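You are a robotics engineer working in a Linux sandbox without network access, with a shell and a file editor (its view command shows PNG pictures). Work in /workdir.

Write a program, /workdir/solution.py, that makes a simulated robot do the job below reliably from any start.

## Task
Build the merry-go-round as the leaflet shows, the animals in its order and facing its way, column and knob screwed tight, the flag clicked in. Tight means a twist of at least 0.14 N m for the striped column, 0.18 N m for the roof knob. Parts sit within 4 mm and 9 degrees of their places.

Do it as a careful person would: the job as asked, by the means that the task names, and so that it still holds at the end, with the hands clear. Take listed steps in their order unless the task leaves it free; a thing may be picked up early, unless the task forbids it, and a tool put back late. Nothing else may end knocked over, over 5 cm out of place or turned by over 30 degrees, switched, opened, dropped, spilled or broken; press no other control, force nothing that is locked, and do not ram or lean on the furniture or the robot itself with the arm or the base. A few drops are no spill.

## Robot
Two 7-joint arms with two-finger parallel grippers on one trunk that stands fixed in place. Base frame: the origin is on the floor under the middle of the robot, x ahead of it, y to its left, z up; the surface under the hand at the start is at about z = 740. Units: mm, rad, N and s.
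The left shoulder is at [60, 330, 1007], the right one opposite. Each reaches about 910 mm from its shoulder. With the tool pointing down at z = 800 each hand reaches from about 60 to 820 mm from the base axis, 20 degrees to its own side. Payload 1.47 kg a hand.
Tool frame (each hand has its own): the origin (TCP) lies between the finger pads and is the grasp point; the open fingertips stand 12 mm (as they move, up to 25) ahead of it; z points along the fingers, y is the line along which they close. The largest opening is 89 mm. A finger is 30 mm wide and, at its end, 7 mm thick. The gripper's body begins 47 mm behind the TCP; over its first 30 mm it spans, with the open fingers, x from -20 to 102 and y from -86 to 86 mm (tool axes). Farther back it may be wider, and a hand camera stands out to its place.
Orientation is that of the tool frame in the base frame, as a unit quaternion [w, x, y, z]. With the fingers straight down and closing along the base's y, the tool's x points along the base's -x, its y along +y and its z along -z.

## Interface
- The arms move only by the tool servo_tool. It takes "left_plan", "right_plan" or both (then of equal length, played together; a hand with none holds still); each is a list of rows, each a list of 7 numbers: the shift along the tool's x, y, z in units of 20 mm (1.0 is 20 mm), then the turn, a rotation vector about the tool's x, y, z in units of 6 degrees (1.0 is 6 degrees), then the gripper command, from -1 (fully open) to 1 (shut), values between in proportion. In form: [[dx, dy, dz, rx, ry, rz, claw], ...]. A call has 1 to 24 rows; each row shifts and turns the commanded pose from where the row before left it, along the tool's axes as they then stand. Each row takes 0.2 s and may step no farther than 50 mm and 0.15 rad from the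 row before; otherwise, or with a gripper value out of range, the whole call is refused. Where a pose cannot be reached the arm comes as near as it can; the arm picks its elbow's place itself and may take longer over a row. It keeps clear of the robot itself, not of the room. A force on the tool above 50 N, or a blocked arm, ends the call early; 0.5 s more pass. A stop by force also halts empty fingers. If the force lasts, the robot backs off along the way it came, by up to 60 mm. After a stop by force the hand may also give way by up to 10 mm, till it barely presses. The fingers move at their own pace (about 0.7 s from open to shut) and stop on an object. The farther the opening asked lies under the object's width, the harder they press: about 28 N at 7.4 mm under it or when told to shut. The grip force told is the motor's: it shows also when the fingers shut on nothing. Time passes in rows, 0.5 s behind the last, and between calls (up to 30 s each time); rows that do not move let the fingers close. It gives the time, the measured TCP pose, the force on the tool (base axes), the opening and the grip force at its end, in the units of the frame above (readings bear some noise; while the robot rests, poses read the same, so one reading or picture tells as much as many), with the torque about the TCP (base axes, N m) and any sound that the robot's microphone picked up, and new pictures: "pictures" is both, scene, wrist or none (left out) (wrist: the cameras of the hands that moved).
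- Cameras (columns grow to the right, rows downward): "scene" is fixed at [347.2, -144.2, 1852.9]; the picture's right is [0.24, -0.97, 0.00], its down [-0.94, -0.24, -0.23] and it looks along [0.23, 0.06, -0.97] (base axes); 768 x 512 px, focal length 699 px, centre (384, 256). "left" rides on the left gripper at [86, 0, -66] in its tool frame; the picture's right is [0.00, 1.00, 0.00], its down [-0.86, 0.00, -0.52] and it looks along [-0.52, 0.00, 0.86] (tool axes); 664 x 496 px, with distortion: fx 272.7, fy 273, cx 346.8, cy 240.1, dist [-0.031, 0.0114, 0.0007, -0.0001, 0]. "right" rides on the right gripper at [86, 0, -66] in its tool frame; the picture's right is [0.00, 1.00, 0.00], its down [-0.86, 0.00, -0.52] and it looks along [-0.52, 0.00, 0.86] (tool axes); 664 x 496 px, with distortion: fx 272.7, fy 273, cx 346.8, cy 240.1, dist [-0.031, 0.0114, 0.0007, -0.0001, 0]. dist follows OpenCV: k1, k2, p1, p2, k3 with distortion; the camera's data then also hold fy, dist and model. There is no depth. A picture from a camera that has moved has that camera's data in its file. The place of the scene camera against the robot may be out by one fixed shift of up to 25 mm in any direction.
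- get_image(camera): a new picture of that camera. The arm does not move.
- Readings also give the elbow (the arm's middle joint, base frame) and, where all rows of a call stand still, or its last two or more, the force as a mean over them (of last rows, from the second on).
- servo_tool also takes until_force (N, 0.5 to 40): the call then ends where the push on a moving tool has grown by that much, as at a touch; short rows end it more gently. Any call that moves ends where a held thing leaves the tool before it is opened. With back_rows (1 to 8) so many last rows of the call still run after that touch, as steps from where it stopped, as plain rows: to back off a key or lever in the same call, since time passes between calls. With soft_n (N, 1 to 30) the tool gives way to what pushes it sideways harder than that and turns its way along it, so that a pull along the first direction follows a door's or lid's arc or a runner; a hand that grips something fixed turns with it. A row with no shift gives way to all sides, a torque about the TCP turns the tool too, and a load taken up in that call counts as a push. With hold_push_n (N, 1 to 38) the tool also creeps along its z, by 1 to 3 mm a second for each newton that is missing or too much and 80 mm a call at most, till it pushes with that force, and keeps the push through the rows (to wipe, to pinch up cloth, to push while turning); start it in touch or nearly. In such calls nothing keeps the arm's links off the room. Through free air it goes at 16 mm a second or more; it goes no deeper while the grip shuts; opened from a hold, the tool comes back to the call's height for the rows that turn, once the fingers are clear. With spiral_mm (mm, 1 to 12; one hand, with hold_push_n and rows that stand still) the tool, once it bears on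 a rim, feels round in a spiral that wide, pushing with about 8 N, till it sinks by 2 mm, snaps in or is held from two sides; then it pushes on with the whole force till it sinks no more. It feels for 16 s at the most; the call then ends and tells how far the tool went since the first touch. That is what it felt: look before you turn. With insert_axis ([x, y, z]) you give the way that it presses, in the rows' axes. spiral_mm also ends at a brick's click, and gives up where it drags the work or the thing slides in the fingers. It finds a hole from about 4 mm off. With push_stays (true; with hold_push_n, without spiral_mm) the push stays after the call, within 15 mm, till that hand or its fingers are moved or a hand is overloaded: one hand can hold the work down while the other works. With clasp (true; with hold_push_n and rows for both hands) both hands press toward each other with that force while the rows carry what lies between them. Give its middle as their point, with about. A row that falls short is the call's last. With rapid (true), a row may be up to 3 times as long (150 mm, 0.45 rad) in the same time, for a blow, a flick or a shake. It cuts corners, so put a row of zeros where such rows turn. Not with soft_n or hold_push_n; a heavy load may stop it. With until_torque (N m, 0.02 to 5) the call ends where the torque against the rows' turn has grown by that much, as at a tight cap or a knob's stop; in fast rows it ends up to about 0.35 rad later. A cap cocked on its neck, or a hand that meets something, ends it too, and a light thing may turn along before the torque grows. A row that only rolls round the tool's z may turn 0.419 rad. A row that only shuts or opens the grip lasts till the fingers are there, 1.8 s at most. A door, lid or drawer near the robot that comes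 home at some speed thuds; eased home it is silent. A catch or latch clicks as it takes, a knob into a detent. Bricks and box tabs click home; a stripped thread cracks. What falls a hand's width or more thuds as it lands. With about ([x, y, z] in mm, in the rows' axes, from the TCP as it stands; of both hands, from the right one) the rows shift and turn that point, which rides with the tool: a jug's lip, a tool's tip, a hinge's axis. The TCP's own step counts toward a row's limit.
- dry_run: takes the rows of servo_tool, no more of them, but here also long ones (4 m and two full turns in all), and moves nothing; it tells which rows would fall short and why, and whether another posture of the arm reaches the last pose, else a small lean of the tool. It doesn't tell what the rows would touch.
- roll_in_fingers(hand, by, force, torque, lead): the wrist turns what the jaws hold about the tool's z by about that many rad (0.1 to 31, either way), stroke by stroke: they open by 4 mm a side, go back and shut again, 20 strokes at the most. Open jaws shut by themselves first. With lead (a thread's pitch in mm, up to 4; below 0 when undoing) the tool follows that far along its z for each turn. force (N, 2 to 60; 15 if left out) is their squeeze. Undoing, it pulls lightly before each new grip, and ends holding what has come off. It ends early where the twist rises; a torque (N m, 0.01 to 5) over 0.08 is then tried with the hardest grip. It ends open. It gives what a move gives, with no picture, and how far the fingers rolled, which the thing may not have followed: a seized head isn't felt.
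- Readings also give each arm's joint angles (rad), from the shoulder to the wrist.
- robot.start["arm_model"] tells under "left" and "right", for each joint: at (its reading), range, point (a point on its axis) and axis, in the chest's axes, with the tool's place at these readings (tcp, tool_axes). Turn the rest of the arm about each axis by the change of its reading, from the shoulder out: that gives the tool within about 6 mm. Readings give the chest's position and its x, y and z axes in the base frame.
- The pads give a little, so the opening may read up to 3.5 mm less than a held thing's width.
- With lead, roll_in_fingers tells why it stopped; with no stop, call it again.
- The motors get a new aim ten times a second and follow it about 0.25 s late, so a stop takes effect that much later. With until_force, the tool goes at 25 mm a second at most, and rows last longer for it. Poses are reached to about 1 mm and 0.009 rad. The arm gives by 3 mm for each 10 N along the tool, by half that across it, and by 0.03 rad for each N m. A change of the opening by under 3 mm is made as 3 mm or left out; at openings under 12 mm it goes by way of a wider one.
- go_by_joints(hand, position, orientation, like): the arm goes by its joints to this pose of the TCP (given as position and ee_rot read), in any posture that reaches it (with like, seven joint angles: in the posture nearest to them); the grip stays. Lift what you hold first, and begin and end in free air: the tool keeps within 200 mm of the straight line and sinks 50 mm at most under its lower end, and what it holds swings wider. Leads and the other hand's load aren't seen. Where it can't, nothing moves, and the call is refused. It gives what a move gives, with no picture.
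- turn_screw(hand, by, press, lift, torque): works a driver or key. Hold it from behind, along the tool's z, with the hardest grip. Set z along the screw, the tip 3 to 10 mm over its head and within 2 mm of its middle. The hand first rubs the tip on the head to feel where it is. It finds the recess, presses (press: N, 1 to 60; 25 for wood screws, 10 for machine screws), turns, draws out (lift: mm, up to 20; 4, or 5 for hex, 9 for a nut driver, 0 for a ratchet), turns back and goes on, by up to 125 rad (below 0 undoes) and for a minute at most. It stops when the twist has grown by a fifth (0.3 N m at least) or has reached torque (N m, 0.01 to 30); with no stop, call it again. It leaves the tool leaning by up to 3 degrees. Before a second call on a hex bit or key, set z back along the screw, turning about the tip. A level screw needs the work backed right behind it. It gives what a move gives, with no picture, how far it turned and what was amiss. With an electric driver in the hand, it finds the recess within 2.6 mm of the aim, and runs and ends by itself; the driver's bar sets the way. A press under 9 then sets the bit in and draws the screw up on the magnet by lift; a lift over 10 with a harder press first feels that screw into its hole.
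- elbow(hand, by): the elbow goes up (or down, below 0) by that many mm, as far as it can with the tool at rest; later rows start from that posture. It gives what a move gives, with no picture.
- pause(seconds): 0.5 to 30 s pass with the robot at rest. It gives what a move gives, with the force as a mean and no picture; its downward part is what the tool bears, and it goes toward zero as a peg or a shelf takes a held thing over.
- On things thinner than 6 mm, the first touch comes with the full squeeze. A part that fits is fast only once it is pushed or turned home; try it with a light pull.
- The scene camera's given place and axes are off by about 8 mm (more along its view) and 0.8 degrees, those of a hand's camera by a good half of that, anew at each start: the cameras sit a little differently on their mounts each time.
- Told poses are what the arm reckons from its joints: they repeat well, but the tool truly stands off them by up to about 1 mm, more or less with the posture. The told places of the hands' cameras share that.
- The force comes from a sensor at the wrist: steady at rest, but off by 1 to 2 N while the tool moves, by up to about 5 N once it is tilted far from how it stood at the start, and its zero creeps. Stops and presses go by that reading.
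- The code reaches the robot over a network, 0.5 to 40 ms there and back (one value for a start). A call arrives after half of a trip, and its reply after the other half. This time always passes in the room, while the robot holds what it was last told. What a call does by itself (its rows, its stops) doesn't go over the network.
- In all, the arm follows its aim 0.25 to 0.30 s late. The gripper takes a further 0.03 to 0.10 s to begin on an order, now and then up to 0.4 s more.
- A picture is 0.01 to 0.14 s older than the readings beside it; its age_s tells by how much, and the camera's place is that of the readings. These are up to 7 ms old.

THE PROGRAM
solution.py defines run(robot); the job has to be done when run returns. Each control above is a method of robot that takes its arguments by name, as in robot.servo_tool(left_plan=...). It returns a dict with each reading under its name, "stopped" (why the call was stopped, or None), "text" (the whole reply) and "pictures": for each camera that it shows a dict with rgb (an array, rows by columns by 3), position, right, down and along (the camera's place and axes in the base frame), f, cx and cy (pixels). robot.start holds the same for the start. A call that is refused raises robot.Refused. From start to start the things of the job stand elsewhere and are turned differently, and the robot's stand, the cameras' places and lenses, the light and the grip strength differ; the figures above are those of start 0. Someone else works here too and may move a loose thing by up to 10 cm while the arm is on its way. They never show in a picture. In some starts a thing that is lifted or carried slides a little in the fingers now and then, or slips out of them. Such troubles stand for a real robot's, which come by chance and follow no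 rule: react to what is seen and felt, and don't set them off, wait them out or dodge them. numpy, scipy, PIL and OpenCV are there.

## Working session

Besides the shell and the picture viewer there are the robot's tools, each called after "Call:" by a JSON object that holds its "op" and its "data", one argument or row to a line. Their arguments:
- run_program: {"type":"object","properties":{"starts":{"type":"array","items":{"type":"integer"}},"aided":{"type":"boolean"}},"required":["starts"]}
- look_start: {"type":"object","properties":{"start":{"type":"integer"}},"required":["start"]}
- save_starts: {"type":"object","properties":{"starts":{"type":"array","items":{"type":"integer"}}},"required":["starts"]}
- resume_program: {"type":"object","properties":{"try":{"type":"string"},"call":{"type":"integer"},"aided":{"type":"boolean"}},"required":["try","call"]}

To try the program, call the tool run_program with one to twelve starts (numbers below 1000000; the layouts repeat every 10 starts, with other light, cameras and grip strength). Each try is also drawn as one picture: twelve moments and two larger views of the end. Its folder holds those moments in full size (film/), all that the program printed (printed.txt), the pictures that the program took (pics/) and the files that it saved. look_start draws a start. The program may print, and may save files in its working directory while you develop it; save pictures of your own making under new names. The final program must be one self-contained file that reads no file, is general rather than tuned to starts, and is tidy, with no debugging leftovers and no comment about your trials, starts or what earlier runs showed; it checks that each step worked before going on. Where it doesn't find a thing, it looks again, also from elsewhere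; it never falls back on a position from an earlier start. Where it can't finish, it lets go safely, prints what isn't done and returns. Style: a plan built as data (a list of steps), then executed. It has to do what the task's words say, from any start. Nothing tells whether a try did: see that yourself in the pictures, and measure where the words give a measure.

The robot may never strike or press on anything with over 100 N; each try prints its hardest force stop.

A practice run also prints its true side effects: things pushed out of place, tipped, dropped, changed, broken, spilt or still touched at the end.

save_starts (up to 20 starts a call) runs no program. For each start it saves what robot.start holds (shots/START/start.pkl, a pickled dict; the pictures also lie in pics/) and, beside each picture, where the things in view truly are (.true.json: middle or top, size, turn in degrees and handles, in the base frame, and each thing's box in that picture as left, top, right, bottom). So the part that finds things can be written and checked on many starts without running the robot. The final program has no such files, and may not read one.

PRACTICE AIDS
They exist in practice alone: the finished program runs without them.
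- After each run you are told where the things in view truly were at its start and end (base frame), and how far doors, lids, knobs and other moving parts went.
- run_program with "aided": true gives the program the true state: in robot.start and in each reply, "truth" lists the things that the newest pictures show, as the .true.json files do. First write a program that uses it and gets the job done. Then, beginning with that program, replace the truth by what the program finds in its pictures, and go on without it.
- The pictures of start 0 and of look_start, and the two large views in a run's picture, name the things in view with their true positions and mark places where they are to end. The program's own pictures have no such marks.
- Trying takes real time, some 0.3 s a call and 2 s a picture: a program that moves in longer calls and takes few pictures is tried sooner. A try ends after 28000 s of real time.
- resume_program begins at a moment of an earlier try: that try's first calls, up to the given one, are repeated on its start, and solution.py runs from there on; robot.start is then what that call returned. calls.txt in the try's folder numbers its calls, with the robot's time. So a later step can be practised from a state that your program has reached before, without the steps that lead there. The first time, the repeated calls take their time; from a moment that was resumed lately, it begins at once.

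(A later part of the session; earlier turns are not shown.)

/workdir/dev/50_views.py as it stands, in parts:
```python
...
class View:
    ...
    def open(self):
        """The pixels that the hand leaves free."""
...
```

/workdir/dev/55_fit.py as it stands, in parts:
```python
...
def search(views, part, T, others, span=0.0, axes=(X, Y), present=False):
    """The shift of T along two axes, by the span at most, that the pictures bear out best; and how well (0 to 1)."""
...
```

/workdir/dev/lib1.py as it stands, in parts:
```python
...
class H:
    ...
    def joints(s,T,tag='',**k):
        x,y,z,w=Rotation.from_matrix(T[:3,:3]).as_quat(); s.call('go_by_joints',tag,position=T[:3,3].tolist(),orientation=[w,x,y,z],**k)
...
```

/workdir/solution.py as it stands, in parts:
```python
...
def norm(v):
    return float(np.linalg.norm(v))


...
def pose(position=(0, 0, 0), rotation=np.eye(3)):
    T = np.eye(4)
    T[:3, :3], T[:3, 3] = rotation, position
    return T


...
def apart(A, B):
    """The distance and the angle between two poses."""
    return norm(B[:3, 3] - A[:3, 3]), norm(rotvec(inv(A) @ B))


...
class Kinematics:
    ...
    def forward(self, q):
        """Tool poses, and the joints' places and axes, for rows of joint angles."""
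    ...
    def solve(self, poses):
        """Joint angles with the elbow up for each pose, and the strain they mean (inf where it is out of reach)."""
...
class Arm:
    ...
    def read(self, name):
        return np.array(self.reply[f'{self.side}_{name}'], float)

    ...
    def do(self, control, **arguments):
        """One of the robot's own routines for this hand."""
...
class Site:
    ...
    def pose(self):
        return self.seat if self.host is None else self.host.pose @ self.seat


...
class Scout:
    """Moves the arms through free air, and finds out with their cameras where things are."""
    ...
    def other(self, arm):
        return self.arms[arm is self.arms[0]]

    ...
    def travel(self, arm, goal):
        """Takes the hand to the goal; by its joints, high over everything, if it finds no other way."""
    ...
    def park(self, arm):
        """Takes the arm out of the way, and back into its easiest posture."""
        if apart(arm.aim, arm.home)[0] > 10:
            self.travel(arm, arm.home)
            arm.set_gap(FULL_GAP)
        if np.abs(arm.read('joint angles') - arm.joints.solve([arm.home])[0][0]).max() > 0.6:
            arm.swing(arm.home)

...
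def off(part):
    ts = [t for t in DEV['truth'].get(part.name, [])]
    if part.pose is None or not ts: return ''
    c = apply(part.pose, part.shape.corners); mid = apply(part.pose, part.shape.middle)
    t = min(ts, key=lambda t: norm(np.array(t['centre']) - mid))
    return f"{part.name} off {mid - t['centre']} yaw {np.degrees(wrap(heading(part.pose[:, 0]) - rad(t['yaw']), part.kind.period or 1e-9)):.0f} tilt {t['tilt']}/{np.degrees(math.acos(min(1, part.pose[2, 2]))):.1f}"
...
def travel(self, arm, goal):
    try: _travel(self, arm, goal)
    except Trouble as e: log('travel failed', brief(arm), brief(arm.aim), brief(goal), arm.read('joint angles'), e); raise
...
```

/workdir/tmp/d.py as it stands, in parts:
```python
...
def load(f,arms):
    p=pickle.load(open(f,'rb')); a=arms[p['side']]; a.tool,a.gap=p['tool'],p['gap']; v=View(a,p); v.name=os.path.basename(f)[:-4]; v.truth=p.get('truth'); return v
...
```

```bash
cd /workdir && sed -n '/== step 2/,$p' runs/031_start0/log.txt | cut -c1-230 | head -24; echo; sed -n '/== step 8/,/== step 9/p' runs/031_start5/log.txt | cut -c1-150 | head -8;  sed -n '/== step 7/,/== step 8/p' runs/031_start5/log.txt | cut -c1-150 | head -20
```

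```text
 132 == step 2 column t=265.6 cpu=67 pics=33
 132 best [28] [18] -> 1.1 R (32, 180, 75, 0, 0) site(base,None,0) 
 132 pick R column (32, 180, 75, 0, 0)
 138  relocate v138 column -> True column off [ 0.  -1.5 -0.9] yaw 0 tilt 90/90.1
 140  relocate v140 column -> True column off [-0.1 -1.7 -1. ] yaw -0 tilt 90/90.1
 144 line_up R site(base,None,0)
 145  track_load v145 -> (0.78,0.00) column off [-0.7 -1.6 -0.7] yaw 0 tilt 90/90.2
 145  lookout v145 site(base,None,0) -> [417 -36 876]z[ 9  3 -3]x[ 2  1 10] 
 149  track_load v149 -> (0.36,0.00) column off [ 0.5 -0.4 -0.9] yaw 0 tilt 0/0.2
 149  track_toy v149 -> True platform off [0.5 0.  0.3] yaw -0 tilt 0/0.1
 149  track_upright v149 base -> 0.82 base off [0.5 0.  0.3] yaw -0 tilt 0/0.1
 152  track_load v152 -> (0.27,0.00) column off [ 0.9 -0.5 -0.7] yaw 0 tilt 0/0.2
 152 enter R site(base,None,0) column
 155   servo r [539.7 -45.1 883.1] F [ 0.8 -0.3  0.1] gap 31.6 stopped in row 12 (right hand): touch
 155  sink R site(base,None,0) 0 -> True h -1.4 F [ 0.8 -0.3  0.1]
 155 lower R site(base,None,0)
 156   servo r [539.7 -45.  883.1] F [ 0.9 -1.8 -0.2] gap 31.6 
 156  sink R site(base,None,0) 0.50 -> True h -1.4 F [ 0.9 -1.8 -0.2]
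 158 screw_column column
 158  best [18] [1] -> 1.3 R (32, 200, 0, 0, 0) site(None,None,0) 
 160  servo r [ 561.    48.8 1008.1] F [ 0.1  0.7 -0.1] gap 45.6 right hand out of reach, approached as far as the arm can: row 21 (row 21: the arm is stretched; short by 4.0 mm and 0.035 rad)
 161  servo r [ 560.5   47.3 1009. ] F [ 0.1  0.6 -0.2] gap 45.6 right hand out of reach, approached as far as the arm can: row 1 (row 1: the arm is stretched; short by 30.0 mm and 0.0 rad)
 161  travel failed R [ 560   47 1009]z[ 3  3 -9]x[7 6 4] [ 554  -40 1020]z[  0   0 -10]x[8 6 0] [-2.4 -1.1  2.   0.4 -1.9 -1.5  2.8] the right hand cannot get clear
 161  !! Trouble the right hand cannot get clear

 299 == step 8 elephant t=631.1 cpu=79 pics=72
 299 best [72] [4] -> 3.9 L (20, 180, 36, 0, 0) site(pole,0,0) 
 299 pick L elephant (20, 180, 36, 0, 0)
 300  dry left hand would fall short: row 18, 19, 20, 21 (row 18: joint 1 at its end (1 is at the shoulder); short by 25.0 mm and 0.14 rad; another po
 301  dry left hand would fall short: row 23 (row 23: joint 1, 7 at its end (1 is at the shoulder); short by 80.0 mm and 0.0 rad; another posture of t
 301  travel failed L [530 -78 885]z[ 6 -2 -8]x[ 8 -3  6] [601 523 853]z[-3 -5 -8]x[-4 -7  6] [-1.1 -1.5  1.5  2.   1.7  1.  -0.4] the left hand has n
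 301  !! Trouble the left hand has no free way
 301 recover the left hand has no free way
 273 == step 7 pony t=582.4 cpu=76 pics=66
 273 best [72] [4] -> 2.8 L (20, 0, 36, 0, 0) site(pole,3,0) 
 273 pick L pony (20, 0, 36, 0, 0)
 277  relocate v277 pony -> True pony off [-0.9  0.3  0.3] yaw 0 tilt 0/0.0
 279  relocate v279 pony -> True pony off [-1.4  0.2  0.3] yaw 0 tilt 0/0.0
 283 line_up L site(pole,3,0)
 284  track_load v284 -> (0.66,0.01) pony off [-0.4  1.1 -0.4] yaw 1 tilt 0/0.4
 284  lookout v284 site(pole,3,0) -> [ 505 -102  911]z[ 5 -2 -8]x[ 8 -3  6] 
 288  track_load v288 -> (0.36,0.01) pony off [0.3 0.5 0.6] yaw 0 tilt 0/0.1
 288  track_toy v288 -> True platform off [-0.2  0.6  0.3] yaw 0 tilt 0/0.1
 288  track_upright v288 pole -> 0.71 pole off [-0.1  1.  -0.4] yaw 0 tilt 1/0.8
 291  track_load v291 -> (0.43,0.00) pony off [-0.4  0.1  1. ] yaw 0 tilt 1/0.9
 291 enter L site(pole,3,0) pony
 294  sink L site(pole,3,0) 63 -> True h 61.0 F [ 0.  -0.2 -0.2]
 294 lower L site(pole,3,0)
 296  sink L site(pole,3,0) 0.50 -> True h 0.6 F [ 0.1 -0.3  2.8]
 298 confirm L pony
 299  track_toy v299 -> True platform off [-0.3  0.4  0.3] yaw 0 tilt 0/0.1
 299  track_upright v299 pony -> 0.85 pony off [ 0.2  0.4 -0.2] yaw 0 tilt 0/0.8
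 299 == step 8 elephant t=631.1 cpu=79 pics=72
```

```bash
cd /workdir && sed -n '/== step 10/,$p' runs/031_start2/log.txt | cut -c1-150 | head -64
```

```text
 401 == step 10 lion t=840.0 cpu=102 pics=96
 401 best [72] [4] -> 8.3 L (20, 0, 36, 22, 14) site(pole,2,-1) 
 401 spin -1
 404  track_toy v404 -> True platform off [-0.5  1.1  0.2] yaw -0 tilt 0/0.2
 404  track_upright v404 pole -> 0.56 pole off [-1.2  0.1 -0.1] yaw -0 tilt 0/0.4
 406  track_toy v406 -> True platform off [-0.4  0.9  0.2] yaw -0 tilt 0/0.2
 406  track_upright v406 pole -> 0.61 pole off [-1.1  0.  -0.1] yaw -0 tilt 0/0.3
 412  track_toy v412 -> True platform off [0.1 0.9 0.2] yaw -0 tilt 0/0.2
 412 best [72] [4] -> 6.3 R (20, 180, 36, -22, -14) site(pole,3,0) 
 412 pick R lion (20, 180, 36, -22, -14)
 416  go_by l [ 380.1  399.9 1100. ] F [-0.5 -1.   1.2] gap 88.8 
 420  relocate v420 lion -> True lion off [ 0.8 -0.2  0.1] yaw 0 tilt 0/0.0
 422  relocate v422 lion -> True lion off [ 1.  -0.1  0.1] yaw 0 tilt 0/0.0
 426 line_up R site(pole,3,0)
 427  ?? SLID lion [-0.4  0.2 -2.6] down is [-0.6 -0.2  0.8] tilt 14
 427  track_load v427 -> (1.21,0.00) lion off [ 1.4 -0.2 -0.7] yaw 1 tilt 14/13.5
 427  lookout v427 site(pole,3,0) -> [ 587 -140  911]z[-5  3 -8]x[-7  4  6] 
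 431  track_load v431 -> (0.39,0.01) lion off [-0.7  0.7 -1.2] yaw -0 tilt 2/0.4
 431  track_toy v431 -> True platform off [-0.   0.6  0.2] yaw -0 tilt 0/0.2
 431  track_upright v431 pole -> 0.72 pole off [-0.4  0.4 -0.5] yaw -0 tilt 0/0.1
 434  track_load v434 -> (5.43,0.16) lion off [ 0.1  0.2 -1.7] yaw -0 tilt 3/9.1
 434 enter R site(pole,3,0) lion
 437  sink R site(pole,3,0) 63 -> True h 62.6 F [-0.6 -0.5  0.4]
 437 lower R site(pole,3,0)
 438   servo r [568.  -92.9 913. ] F [-0.7 -0.7  0.5] gap 20.0 stopped in row 3 (right hand): touch
 439   servo r [567.2 -92.5 912.5] F [-0.3 -0.9  4.2] gap 20.0 
 441   servo r [568.2 -92.5 912.2] F [-0.3 -0.6  0.9] gap 20.0 stopped in row 3 (right hand): touch
 442   servo r [567.6 -92.5 911.4] F [-0.5 -0.6  3.7] gap 20.0 
 444   servo r [568.3 -92.  911.4] F [-0.5 -0.6  0.9] gap 20.0 stopped in row 3 (right hand): touch
 445   servo r [568.  -93.5 910.7] F [ 0.2 -0.8  4.4] gap 20.0 
 447   servo r [568.3 -92.9 910.9] F [ 0.  -1.2  1.1] gap 20.0 stopped in row 3 (right hand): touch
 448   servo r [568.  -93.  910.4] F [ 0.  -1.3  4.3] gap 20.0 
 450   servo r [568.6 -93.  910. ] F [-0.1 -0.9  0.6] gap 20.0 stopped in row 3 (right hand): touch
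 451   servo r [568.2 -93.2 909.2] F [ 0.1 -0.9  2.8] gap 20.0 
 453   servo r [568.5 -93.3 909.4] F [-0.3 -0.2  0.9] gap 20.0 stopped in row 3 (right hand): touch
 454   servo r [568.3 -93.1 908.4] F [ 0.  -0.9  4.8] gap 20.0 
 454  sink R site(pole,3,0) 0.50 -> False h 56.8 F [ 0.  -0.9  4.8]
 455  !! Trouble the lion jams on its way down
 455 line_up R site(pole,3,0)
 456  track_load v456 -> (0.45,0.01) lion off [ 0.2  0.2 -1.7] yaw -1 tilt 6/0.5
 456  lookout v456 site(pole,3,0) -> [ 591 -142  902]z[-6  4 -7]x[-6  3  7] 
 459  track_load v459 -> (0.39,0.00) lion off [-0.2 -0.3 -2.1] yaw -0 tilt 7/0.9
 459  track_toy v459 -> True platform off [-0.2  0.4  0.2] yaw 0 tilt 0/0.2
 459  track_upright v459 pole -> 0.65 pole off [-0.9  0.4 -0.5] yaw 1 tilt 0/0.3
 462  track_load v462 -> (0.33,0.00) lion off [ 0.2 -0.4 -2. ] yaw -0 tilt 7/1.2
 462 enter R site(pole,3,0) lion
 465   servo r [562.6 -90.7 914.6] F [-0.5 -0.6  0.5] gap 20.0 stopped in row 14 (right hand): touch
 465  sink R site(pole,3,0) 63 -> True h 62.6 F [-0.5 -0.6  0.5]
 465 lower R site(pole,3,0)
 466   servo r [562.9 -91.3 913.3] F [-0.3 -1.   0.9] gap 20.0 stopped in row 4 (right hand): touch
 467   servo r [562.3 -91.2 912.5] F [-0.1 -1.2  3.5] gap 20.0 
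 469   servo r [563.5 -91.  912.5] F [-0.3 -1.2  1.5] gap 20.0 stopped in row 3 (right hand): touch
 470   servo r [563.  -91.2 911.7] F [-0.4 -1.4  4. ] gap 20.0 
 472   servo r [563.4 -91.2 911.9] F [-0.3 -1.   1.4] gap 20.0 stopped in row 3 (right hand): touch
 473   servo r [562.8 -91.2 911.2] F [ 0.  -1.5  4.5] gap 20.0 
 475   servo r [563.5 -90.9 911.2] F [-0.2 -1.3  1.4] gap 20.0 stopped in row 3 (right hand): touch
 476   servo r [563.2 -90.8 910.7] F [-0.1 -1.5  4.5] gap 20.0 
 478   servo r [563.7 -91.  910.5] F [-0.4 -1.4  1.4] gap 20.0 stopped in row 3 (right hand): touch
 479   servo r [563.5 -91.6 910. ] F [ 0.4 -1.6  4.7] gap 20.0 
 481   servo r [564.1 -92.2 910.5] F [ 0.  -0.6  1. ] gap 20.0 stopped in row 4 (right hand): touch
 482   servo r [563.9 -92.  909.6] F [ 0.3 -1.2  4.5] gap 20.0 
 484   servo r [564.2 -92.1 909.3] F [ 0.2 -1.   0.2] gap 20.0 stopped in row 3 (right hand): touch
 485   servo r [563.8 -92.5 908.4] F [ 0.1 -1.1  3.7] gap 20.0 
 486  sink R site(pole,3,0) 0.50 -> False h 56.3 F [ 0.  -1.3  3.6]
```

```bash
cd /workdir && sed -n '/== step 1 /,/== step 3/p' runs/031_start8/log.txt | grep 'track_load\|SLID\|relocate\|sink' | cut -c1-130; grep -h 'track_load' runs/031_start[12568]/log.txt | awk -F'[(,)]' '$2>1.6 || $3>0.04' | cut -c1-120
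```

```text
 109  relocate v109 platform -> True platform off [-0.9  0.   0.4] yaw -0 tilt 0/0.1
 111  relocate v111 platform -> True platform off [-0.8 -0.1  0.1] yaw -0 tilt 0/0.1
 116  track_load v116 -> (0.55,0.01) platform off [ 0.1  0.3 -0.9] yaw -0 tilt 0/0.3
 120  ?? SLID platform [-0.2 -0.6  3.1] down is [-0.  0.  1.] tilt 0
 120  track_load v120 -> (2.53,0.00) platform off [ 0.2 -0.1 -0.3] yaw -5 tilt 0/0.2
 126  sink L site(base,None,0) 27 -> True h 24.4 F [ 0.6  0.  -2.8]
 128  sink L site(base,None,0) 0.50 -> True h -0.1 F [ 0.1  0.1 -1. ]
 137  relocate v137 column -> True column off [-1.4 -0.3 -0.6] yaw 0 tilt 90/90.1
 139  relocate v139 column -> True column off [-2.2 -0.1 -0.7] yaw -0 tilt 90/90.1
 144  ?? SLID column [ 2.7 -0.1 -1.4] down is [ 0.3 -0.   1. ] tilt 90
 144  track_load v144 -> (0.70,0.01) column off [-3.3 -0.5 -0.4] yaw 0 tilt 90/90.4
 148  track_load v148 -> (0.44,0.00) column off [ 0.4 -0.9 -1.5] yaw 0 tilt 0/0.1
 151  track_load v151 -> (0.11,0.00) column off [-0.4 -1.1 -1.8] yaw 0 tilt 0/0.4
 154  sink R site(base,None,0) 0 -> True h -1.6 F [-1.  -0.5 -2.9]
 155  sink R site(base,None,0) 0.50 -> True h -1.6 F [-1.  -0.9 -3.9]
 291  track_load v291 -> (3.18,0.02) pony off [ 0.1  0.9 -0.3] yaw -1 tilt 15/14.2
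 347  track_load v347 -> (2.59,0.04) elephant off [-0.8 -0.6  0.3] yaw -0 tilt 1/2.3
 365   track_load v365 -> (3.18,0.07) rabbit off [-0.1 -0.5 -0.6] yaw -0 tilt 0/3.9
 434  track_load v434 -> (5.43,0.16) lion off [ 0.1  0.2 -1.7] yaw -0 tilt 3/9.1
 526  track_load v526 -> (4.83,0.17) lion off [-0.7  1.3  2. ] yaw 1 tilt 14/15.4
 594  track_load v594 -> (4.85,0.01) knob off [-0.3 -0.  -1.1] yaw 0 tilt 0/0.5
 120  track_load v120 -> (2.53,0.00) platform off [ 0.2 -0.1 -0.3] yaw -5 tilt 0/0.2
 187  track_load v187 -> (1.90,0.02) pole off [ 0.2  0.2 -0.1] yaw -0 tilt 0/0.2
 238  track_load v238 -> (1.65,0.01) pole off [-0.7  0.3 -1.1] yaw -0 tilt 0/0.2
 331  track_load v331 -> (2.92,0.05) elephant off [-0.8  0.4 -1.4] yaw 0 tilt 1/3.6
 642  track_load v642 -> (1.67,0.01) knob off [-1.  -0.7  0.4] yaw -0 tilt 0/0.6
```

```bash
cd /workdir && sed -n '/== step 10/,$p' runs/031_start2/log.txt | cut -c1-150 | sed -n '65,110p' | grep -v 'servo r'; export OMP_NUM_THREADS=1; python3 tmp/w.py 031_start2 431 434 530 534
```

```text
 487  !! Trouble the lion jams on its way down
 487 line_up R site(pole,3,0)
 488  track_load v488 -> (0.17,0.00) lion off [ 0.  -0.1 -1.9] yaw -0 tilt 6/0.2
 488  lookout v488 site(pole,3,0) -> [ 584 -141  902]z[-6  4 -7]x[-6  4  7] 
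 491  track_load v491 -> (0.39,0.00) lion off [ 0.1  0.1 -2.1] yaw -1 tilt 7/0.9
 491  track_toy v491 -> True platform off [0.1 0.2 0.2] yaw 1 tilt 0/0.2
 491  track_upright v491 pole -> 0.62 pole off [-0.4  0.  -0.5] yaw 1 tilt 0/0.2
 494  track_load v494 -> (0.20,0.00) lion off [ 0.3 -0.4 -1.8] yaw -1 tilt 7/0.3
 494 enter R site(pole,3,0) lion
 497  sink R site(pole,3,0) 63 -> True h 63.5 F [-0.2 -0.4 -0.1]
 497 lower R site(pole,3,0)
 502  sink R site(pole,3,0) 0.50 -> False h 59.6 F [ 0.  -1.4  4.2]
 503  !! Trouble the lion jams on its way down
 503 recover the lion jams on its way down
 503  line_up R site(None,None,0)
 504   track_load v504 -> (0.43,0.00) lion off [ 0.2  0.2 -1.4] yaw -1 tilt 6/0.4
 508   track_load v508 -> (0.32,0.01) lion off [-0.2  0.4 -1.8] yaw -1 tilt 6/0.4
 509  lower R site(None,None,0)
 510   sink R site(None,None,0) 0.50 -> True h 0.9 F [-0.4 -2.2  4.9]
 512 best [72] [4] -> 6.2 L (20, 0, 36, 22, 14) site(pole,3,0) 
 512 pick L lion (20, 0, 36, 22, 14)
 519  relocate v519 lion -> True lion off [-0.3  0.5  0.3] yaw 0 tilt 0/0.1
 521  relocate v521 lion -> True lion off [-0.4  0.9  0.6] yaw 0 tilt 0/0.1
 525 line_up L site(pole,3,0)
 526  ?? SLID lion [ 2.5 -0.5  0.5] down is [-0.6  0.2  0.8] tilt 14
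 526  track_load v526 -> (4.83,0.17) lion off [-0.7  1.3  2. ] yaw 1 tilt 14/15.4
 526  lookout v526 site(pole,3,0) -> [485 -74 902]z[ 6 -4 -7]x[ 6 -4  7] 
 530  track_load v530 -> (0.31,0.00) lion off [-1.6  0.6  2.4] yaw -0 tilt 7/0.2
 530  track_toy v530 -> False platform off [12.1 10.2  0.2] yaw -10 tilt 0/0.2
 530  !! Trouble the toy is not where it was
 530 line_up L site(pole,3,0)
 531  track_load v531 -> (0.40,0.00) lion off [-0.7  0.8  2.4] yaw -0 tilt 7/0.4
 531  lookout v531 site(pole,3,0) -> [485 -73 901]z[ 6 -4 -7]x[ 6 -4  7] 
 534  track_load v534 -> (0.16,0.00) lion off [-0.9  1.2  2.3] yaw -0 tilt 8/0.2
 534  track_toy v534 -> False platform off [12.1 10.2  0.2] yaw -10 tilt 0/0.2
 534  !! Trouble the toy is not where it was
 534 line_up L site(pole,3,0)
 535  track_load v535 -> (0.19,0.00) lion off [-0.9  0.2  2.2] yaw -0 tilt 8/0.3
 535  lookout v535 site(pole,3,0) -> [485 -74 901]z[ 6 -4 -7]x[ 6 -4  7] 
 538  track_load v538 -> (0.28,0.00) lion off [-0.9  0.2  2.2] yaw -0 tilt 8/0.3
 538  track_toy v538 -> False platform off [12.1 10.2  0.2] yaw -10 tilt 0/0.2
```

View /workdir/tmp/a.png

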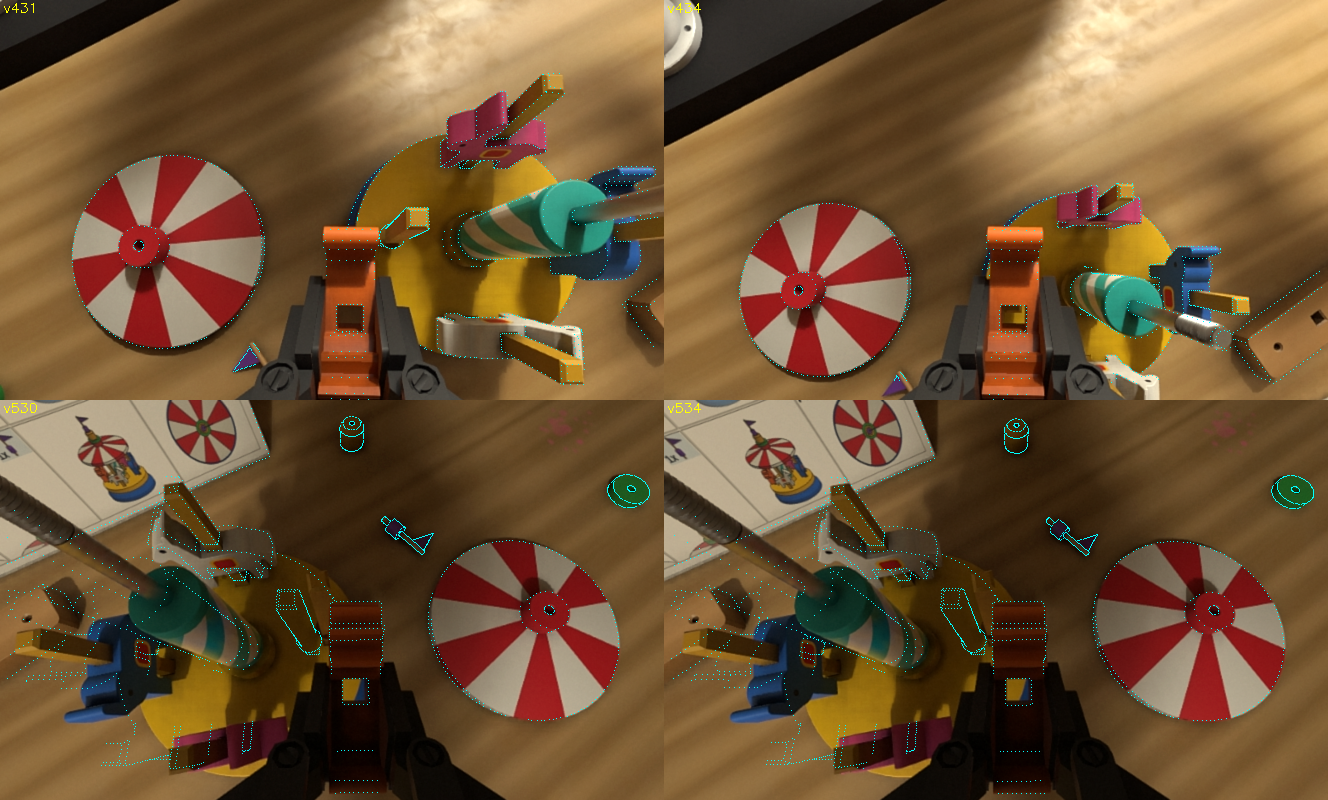

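```bash
cd /workdir && cat > tmp/mv.py <<'E'
# mv.py RUN name : when did a thing truly move (from the truth saved with each view)
import pickle,glob,sys,re
d=glob.glob(f'/workdir/runs/{sys.argv[1]}*')[0]; last=None; ln=0
for n in sorted(int(re.search(r'v(\d+)\.pkl',f)[1]) for f in glob.glob(d+'/v*.pkl')):
    for t in pickle.load(open(f'{d}/v{n}.pkl','rb'))['truth'] or []:
        if sys.argv[2] in t['name']:
            c=(*t['centre'],t['yaw'])
            if last is None or max(abs(a-b) for a,b in zip(c,last))>1.5: print(f'{ln}..{n}',c,end='; '); last=c
            ln=n
print()
E
for s in 1 2 6 8; do python3 tmp/mv.py 031_start$s 'round base'; done; export OMP_NUM_THREADS=1; python3 tmp/w.py 031_start2 508 519 521 526
```

```text
0..9 (612.0, -51.0, 783.0, -90.0); 199..208 (612.0, -52.0, 783.0, -93.0); 
0..9 (590.0, -30.0, 783.0, -90.0); 160..169 (590.0, -30.0, 783.0, -92.0); 508..519 (577.0, -40.0, 783.0, -86.0); 
0..9 (517.0, -13.0, 783.0, 0.0); 184..193 (516.0, -13.0, 783.0, -4.0); 
0..9 (580.0, -52.0, 783.0, 93.0); 463..642 (580.0, -51.0, 783.0, 91.0); 
```

View /workdir/tmp/a.png

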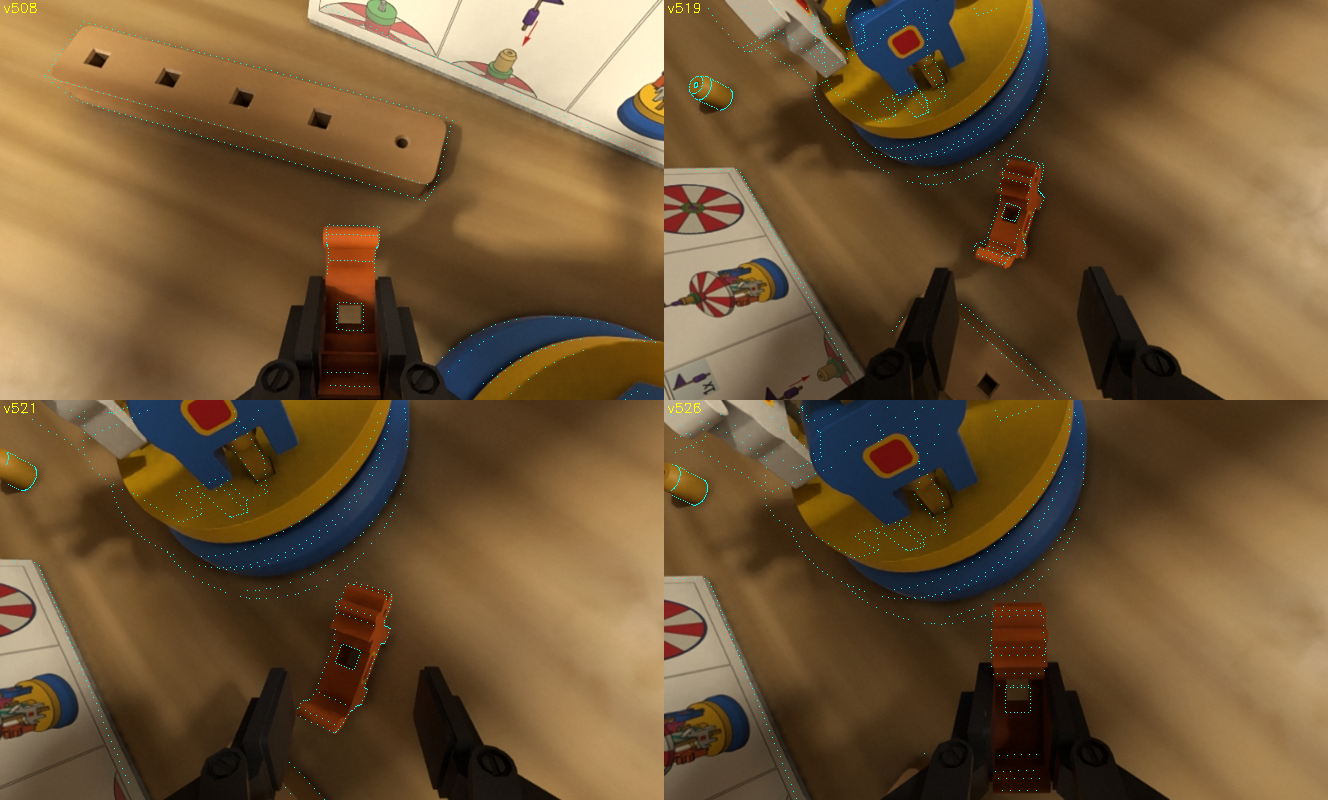

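```bash
cd /workdir && cat > tmp/tour.py <<'E'
import pickle,glob,re,numpy as np
seq=[]
for d,lo,hi in (('031_start0',135,153),('031_start5',270,300),('031_start2',400,527)):
    for n in sorted(int(re.search(r'v(\d+)\.pkl',f)[1]) for f in glob.glob(f'/workdir/runs/{d}/v*.pkl')):
        if lo<=n<=hi:
            p=pickle.load(open(f'/workdir/runs/{d}/v{n}.pkl','rb')); T=p['tool'].copy(); T[2,3]=max(T[2,3],900)
            if not seq or seq[-1][1]!=p['side'] or np.linalg.norm(np.array(seq[-1][2])[:3,3]-T[:3,3])>70: seq.append((n,p['side'],T.round(5).tolist()))
src=''.join(open(f).read() for f in sorted(glob.glob('/workdir/dev/[0-8][0-9]_*.py')))
src+=f'\nSEQ={seq}\n'+'''
np.set_printoptions(suppress=True,precision=1,linewidth=200)
def run(robot):
    s=Scout(robot,['base']); s.table['base'].pose=pose((580,-40,740)); s.table['base'].built=True
    f=open('log.txt','w')
    for fix in (0,1):
      for n,side,T in SEQ:
        T=np.array(T); T[:3,:3]=Rotation.from_matrix(T[:3,:3]).as_matrix(); arm=s.arms[side=='left']
        try:
            s.park(s.other(arm)); s.travel(arm,T)
        except Trouble as e: print(e,file=f)
        q=arm.joints.solve([T])[0]; e=arm.joints.forward(q)[1][0,3]; off=arm.read('elbow')-e
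        print(n,side[0],arm.read('joint angles'),q[0],'elbow off',off.round(),file=f)
        if fix and norm(off)>30:
            t=arm.reply['time']; x=arm.do('elbow',by=float(min(300,norm(off)))); print('    ->',arm.read('joint angles'),(arm.read('elbow')-e).round(),apart(arm.tool,T)[0].__round__(1),round(arm.reply['time']-t,1),[l for l in x.split('\\n') if not l.startswith(('left_','right_','chest','time'))],file=f)
      print(file=f)
      for arm in s.arms: s.park(arm)
'''
open('/workdir/solution.py','w').write(src); print(len(seq))
E
python3 tmp/tour.py
```

```text
12
```

Call:
{"op": "run_program", "data": {
  "starts": [2],
  "aided": true
}}

```text
start 2: the program ran to its end; ended at 260 s after 110 calls; force stops 0; side effects: none; picture: runs/032_start2/film.png
truly, at the start (base frame, mm): merry-go-round base middle [590.0, -30.0, 783.0], turned -90.0 degrees; bearing ring middle [397.0, -479.0, 744.0], turned -77.0 degrees; round platform middle [441.0, 199.0, 756.0], turned 76.0 degrees; square pole middle [737.0, 344.0, 805.0], turned -86.0 degrees; wooden pony middle [339.0, 419.0, 773.0], turned 170.0 degrees; square pole middle [741.0, 290.0, 805.0], turned -86.0 degrees; wooden elephant middle [455.0, 372.0, 770.0], turned -151.0 degrees; square pole middle [745.0, 235.0, 805.0], turned -86.0 degrees; wooden rabbit middle [624.0, 416.0, 774.0], turned -179.0 degrees; square pole middle [748.0, 180.0, 805.0], turned -86.0 degrees; wooden lion middle [642.0, 118.0, 768.0], turned -161.0 degrees; striped roof middle [455.0, -274.0, 763.0], turned -113.0 degrees; crown ring middle [496.0, -504.0, 744.0], turned -100.0 degrees; striped column middle [720.0, -510.0, 756.0], turned 16.0 degrees; roof knob middle [758.0, -280.0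, 753.0], turned 30.0 degrees; peg flag middle [610.0, -253.0, 745.0], turned -82.0 degrees
truly, at the end (base frame, mm): merry-go-round base middle [590.0, -30.0, 783.0], turned -90.0 degrees; bearing ring middle [397.0, -479.0, 744.0], turned -77.0 degrees; round platform middle [441.0, 199.0, 756.0], turned 76.0 degrees; square pole middle [737.0, 344.0, 805.0], turned -86.0 degrees; wooden pony middle [339.0, 419.0, 773.0], turned 170.0 degrees; square pole middle [741.0, 290.0, 805.0], turned -86.0 degrees; wooden elephant middle [455.0, 372.0, 770.0], turned -151.0 degrees; square pole middle [745.0, 235.0, 805.0], turned -86.0 degrees; wooden rabbit middle [624.0, 416.0, 774.0], turned -179.0 degrees; square pole middle [748.0, 180.0, 805.0], turned -86.0 degrees; wooden lion middle [642.0, 118.0, 768.0], turned -161.0 degrees; striped roof middle [455.0, -274.0, 763.0], turned -113.0 degrees; crown ring middle [496.0, -504.0, 744.0], turned -100.0 degrees; striped column middle [720.0, -510.0, 756.0], turned 16.0 degrees; roof knob middle [758.0, -280.0, 753.0], turned 30.0 degrees; peg flag middle [610.0, -253.0, 745.0], turned -82.0 degrees
```

```bash
cd /workdir && cut -c1-220 runs/032_start2/log.txt
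```

```text
138 r [ 0.6  1.1 -1.   1.   0.6  1.6 -1.1] [ 0.2  0.8 -0.   1.  -0.2  1.5 -0.7] elbow off [ -6.  79. -40.]
149 r [-0.8 -1.5  1.7  2.9 -0.1 -0.9  1.7] [ 0.9  0.5  0.1  2.7  0.7 -1.4  0. ] elbow off [-278.   87. -221.]
152 r [-1.4 -1.2  1.9  2.6 -0.  -1.   1.1] [ 0.7  0.5 -0.   2.5  0.4 -1.2 -0. ] elbow off [-148.  155. -124.]
273 l [0.3 0.9 0.2 0.9 0.3 1.3 1.6] [0.4 0.9 0.1 0.9 0.4 1.4 1.5] elbow off [1. 5. 1.]
277 l [-0.7 -0.2  0.3  2.5  0.6  1.3 -2.4] [-0.4 -0.2 -0.   2.5  0.6  1.3 -2.4] elbow off [  6. -12.  -1.]
288 l [ 0.1  0.4  0.7  2.  -1.2  0.5  1.3] [ 0.9  0.3 -0.2  2.  -0.7  0.3  1.1] elbow off [55. 51. -8.]
404 l [-0.5  0.2  1.2  2.  -0.2  0.8  0.2] [ 0.6  0.1 -0.   2.  -0.   0.8  0. ] elbow off [25. 35. -4.]
412 l [-0.2  1.   1.1  1.1 -0.6  1.5 -1.4] [ 0.3  0.7  0.1  1.1  0.2  1.4 -1.8] elbow off [ 45.  81. -45.]
420 r [ 0.7  0.8  0.4  1.3 -1.1  1.1  1.4] [ 1.   0.7 -0.2  1.4 -0.7  0.9  1.3] elbow off [ 48. -36.  -5.]
431 r [-0.4  1.1  1.1  1.1 -0.4  1.8 -2.1] [ 0.1  0.8  0.1  1.1  0.4  1.8 -2.4] elbow off [ 23. -89. -48.]
508 r [ 0.4  0.6  0.3  1.7 -1.3  0.4  1.3] [ 1.   0.6 -0.5  1.8 -0.4  0.1  0.8] elbow off [ 62. -75.   0.]
519 l [-0.1  1.1  0.2  0.7  0.4  1.7 -2.4] [-0.   1.1  0.1  0.7  0.5  1.7 -2.4] elbow off [ 0.  5. -1.]

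138 r [ 0.   0.9  0.3  1.  -0.4  1.5 -0.6] [ 0.2  0.8 -0.   1.  -0.2  1.5 -0.7] elbow off [  6. -29.  -4.]
    -> [ 0.   0.8  0.3  1.  -0.4  1.5 -0.6] [  6. -29.  -4.] 2.5 0.9 ['right hand out of reach, approached as far as the arm can: row 1']
149 r [ 1.9  0.7 -0.8  2.8  0.6 -1.1  0.5] [ 0.9  0.5  0.1  2.7  0.7 -1.4  0. ] elbow off [-130.   58.  -26.]
    -> [ 1.6  0.6 -0.5  2.8  0.7 -1.2  0.3] [-78.  37.  -6.] 1.3 1.1 ['right hand out of reach, approached as far as the arm can: row 1']
152 r [ 1.3  0.6 -0.6  2.5  0.3 -1.1  0.3] [ 0.7  0.5 -0.   2.5  0.4 -1.2 -0. ] elbow off [-55.  60. -13.]
    -> [ 1.1  0.6 -0.5  2.5  0.3 -1.1  0.2] [-40.  42.  -6.] 0.7 1.1 ['right hand out of reach, approached as far as the arm can: row 1']
273 l [0.3 0.9 0.2 0.9 0.3 1.3 1.6] [0.4 0.9 0.1 0.9 0.4 1.4 1.5] elbow off [1. 5. 1.]
277 l [-0.7 -0.1  0.2  2.5  0.6  1.3 -2.4] [-0.4 -0.2 -0.   2.5  0.6  1.3 -2.4] elbow off [  7. -10.  -1.]
288 l [ 0.1  0.4  0.7  2.  -1.1  0.5  1.3] [ 0.9  0.3 -0.2  2.  -0.7  0.3  1.1] elbow off [53. 49. -9.]
    -> [ 0.4  0.3  0.4  2.  -1.   0.4  1.2] [28. 26. -2.] 0.6 1.2 ['left hand out of reach, approached as far as the arm can: row 1']
404 l [ 0.   0.1  0.6  2.  -0.1  0.8  0.1] [ 0.6  0.1 -0.   2.  -0.   0.8  0. ] elbow off [ 7. 10. -1.]
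412 l [-0.   0.8  0.7  1.1 -0.2  1.4 -1.6] [ 0.3  0.7  0.1  1.1  0.2  1.4 -1.8] elbow off [ 25.  53. -17.]
    -> [ 0.1  0.8  0.5  1.1 -0.1  1.4 -1.7] [16. 36. -8.] 1.2 1.0 ['left hand out of reach, approached as far as the arm can: row 1']
420 r [ 0.7  0.8  0.4  1.3 -1.1  1.1  1.4] [ 1.   0.7 -0.2  1.4 -0.7  0.9  1.3] elbow off [ 46. -36.  -4.]
    -> [ 0.8  0.7  0.2  1.3 -1.   1.1  1.4] [ 35. -27.  -1.] 1.3 1.1 ['right hand out of reach, approached as far as the arm can: row 1']
431 r [-0.3  1.   0.9  1.1 -0.2  1.7 -2.1] [ 0.1  0.8  0.1  1.1  0.4  1.8 -2.4] elbow off [ 18. -76. -31.]
    -> [ 0.   0.8  0.3  1.1  0.2  1.7 -2.4] [  2. -19.  -1.] 1.5 1.4 ['right hand out of reach, approached as far as the arm can: row 1']
508 r [ 1.1  0.7 -0.5  1.8 -0.2  0.1  0.7] [ 1.   0.6 -0.5  1.8 -0.4  0.1  0.8] elbow off [-5.  7. -3.]
519 l [-0.1  1.1  0.4  0.6  0.3  1.7 -2.4] [-0.   1.1  0.1  0.7  0.5  1.7 -2.4] elbow off [ 2. 10. -9.]
```

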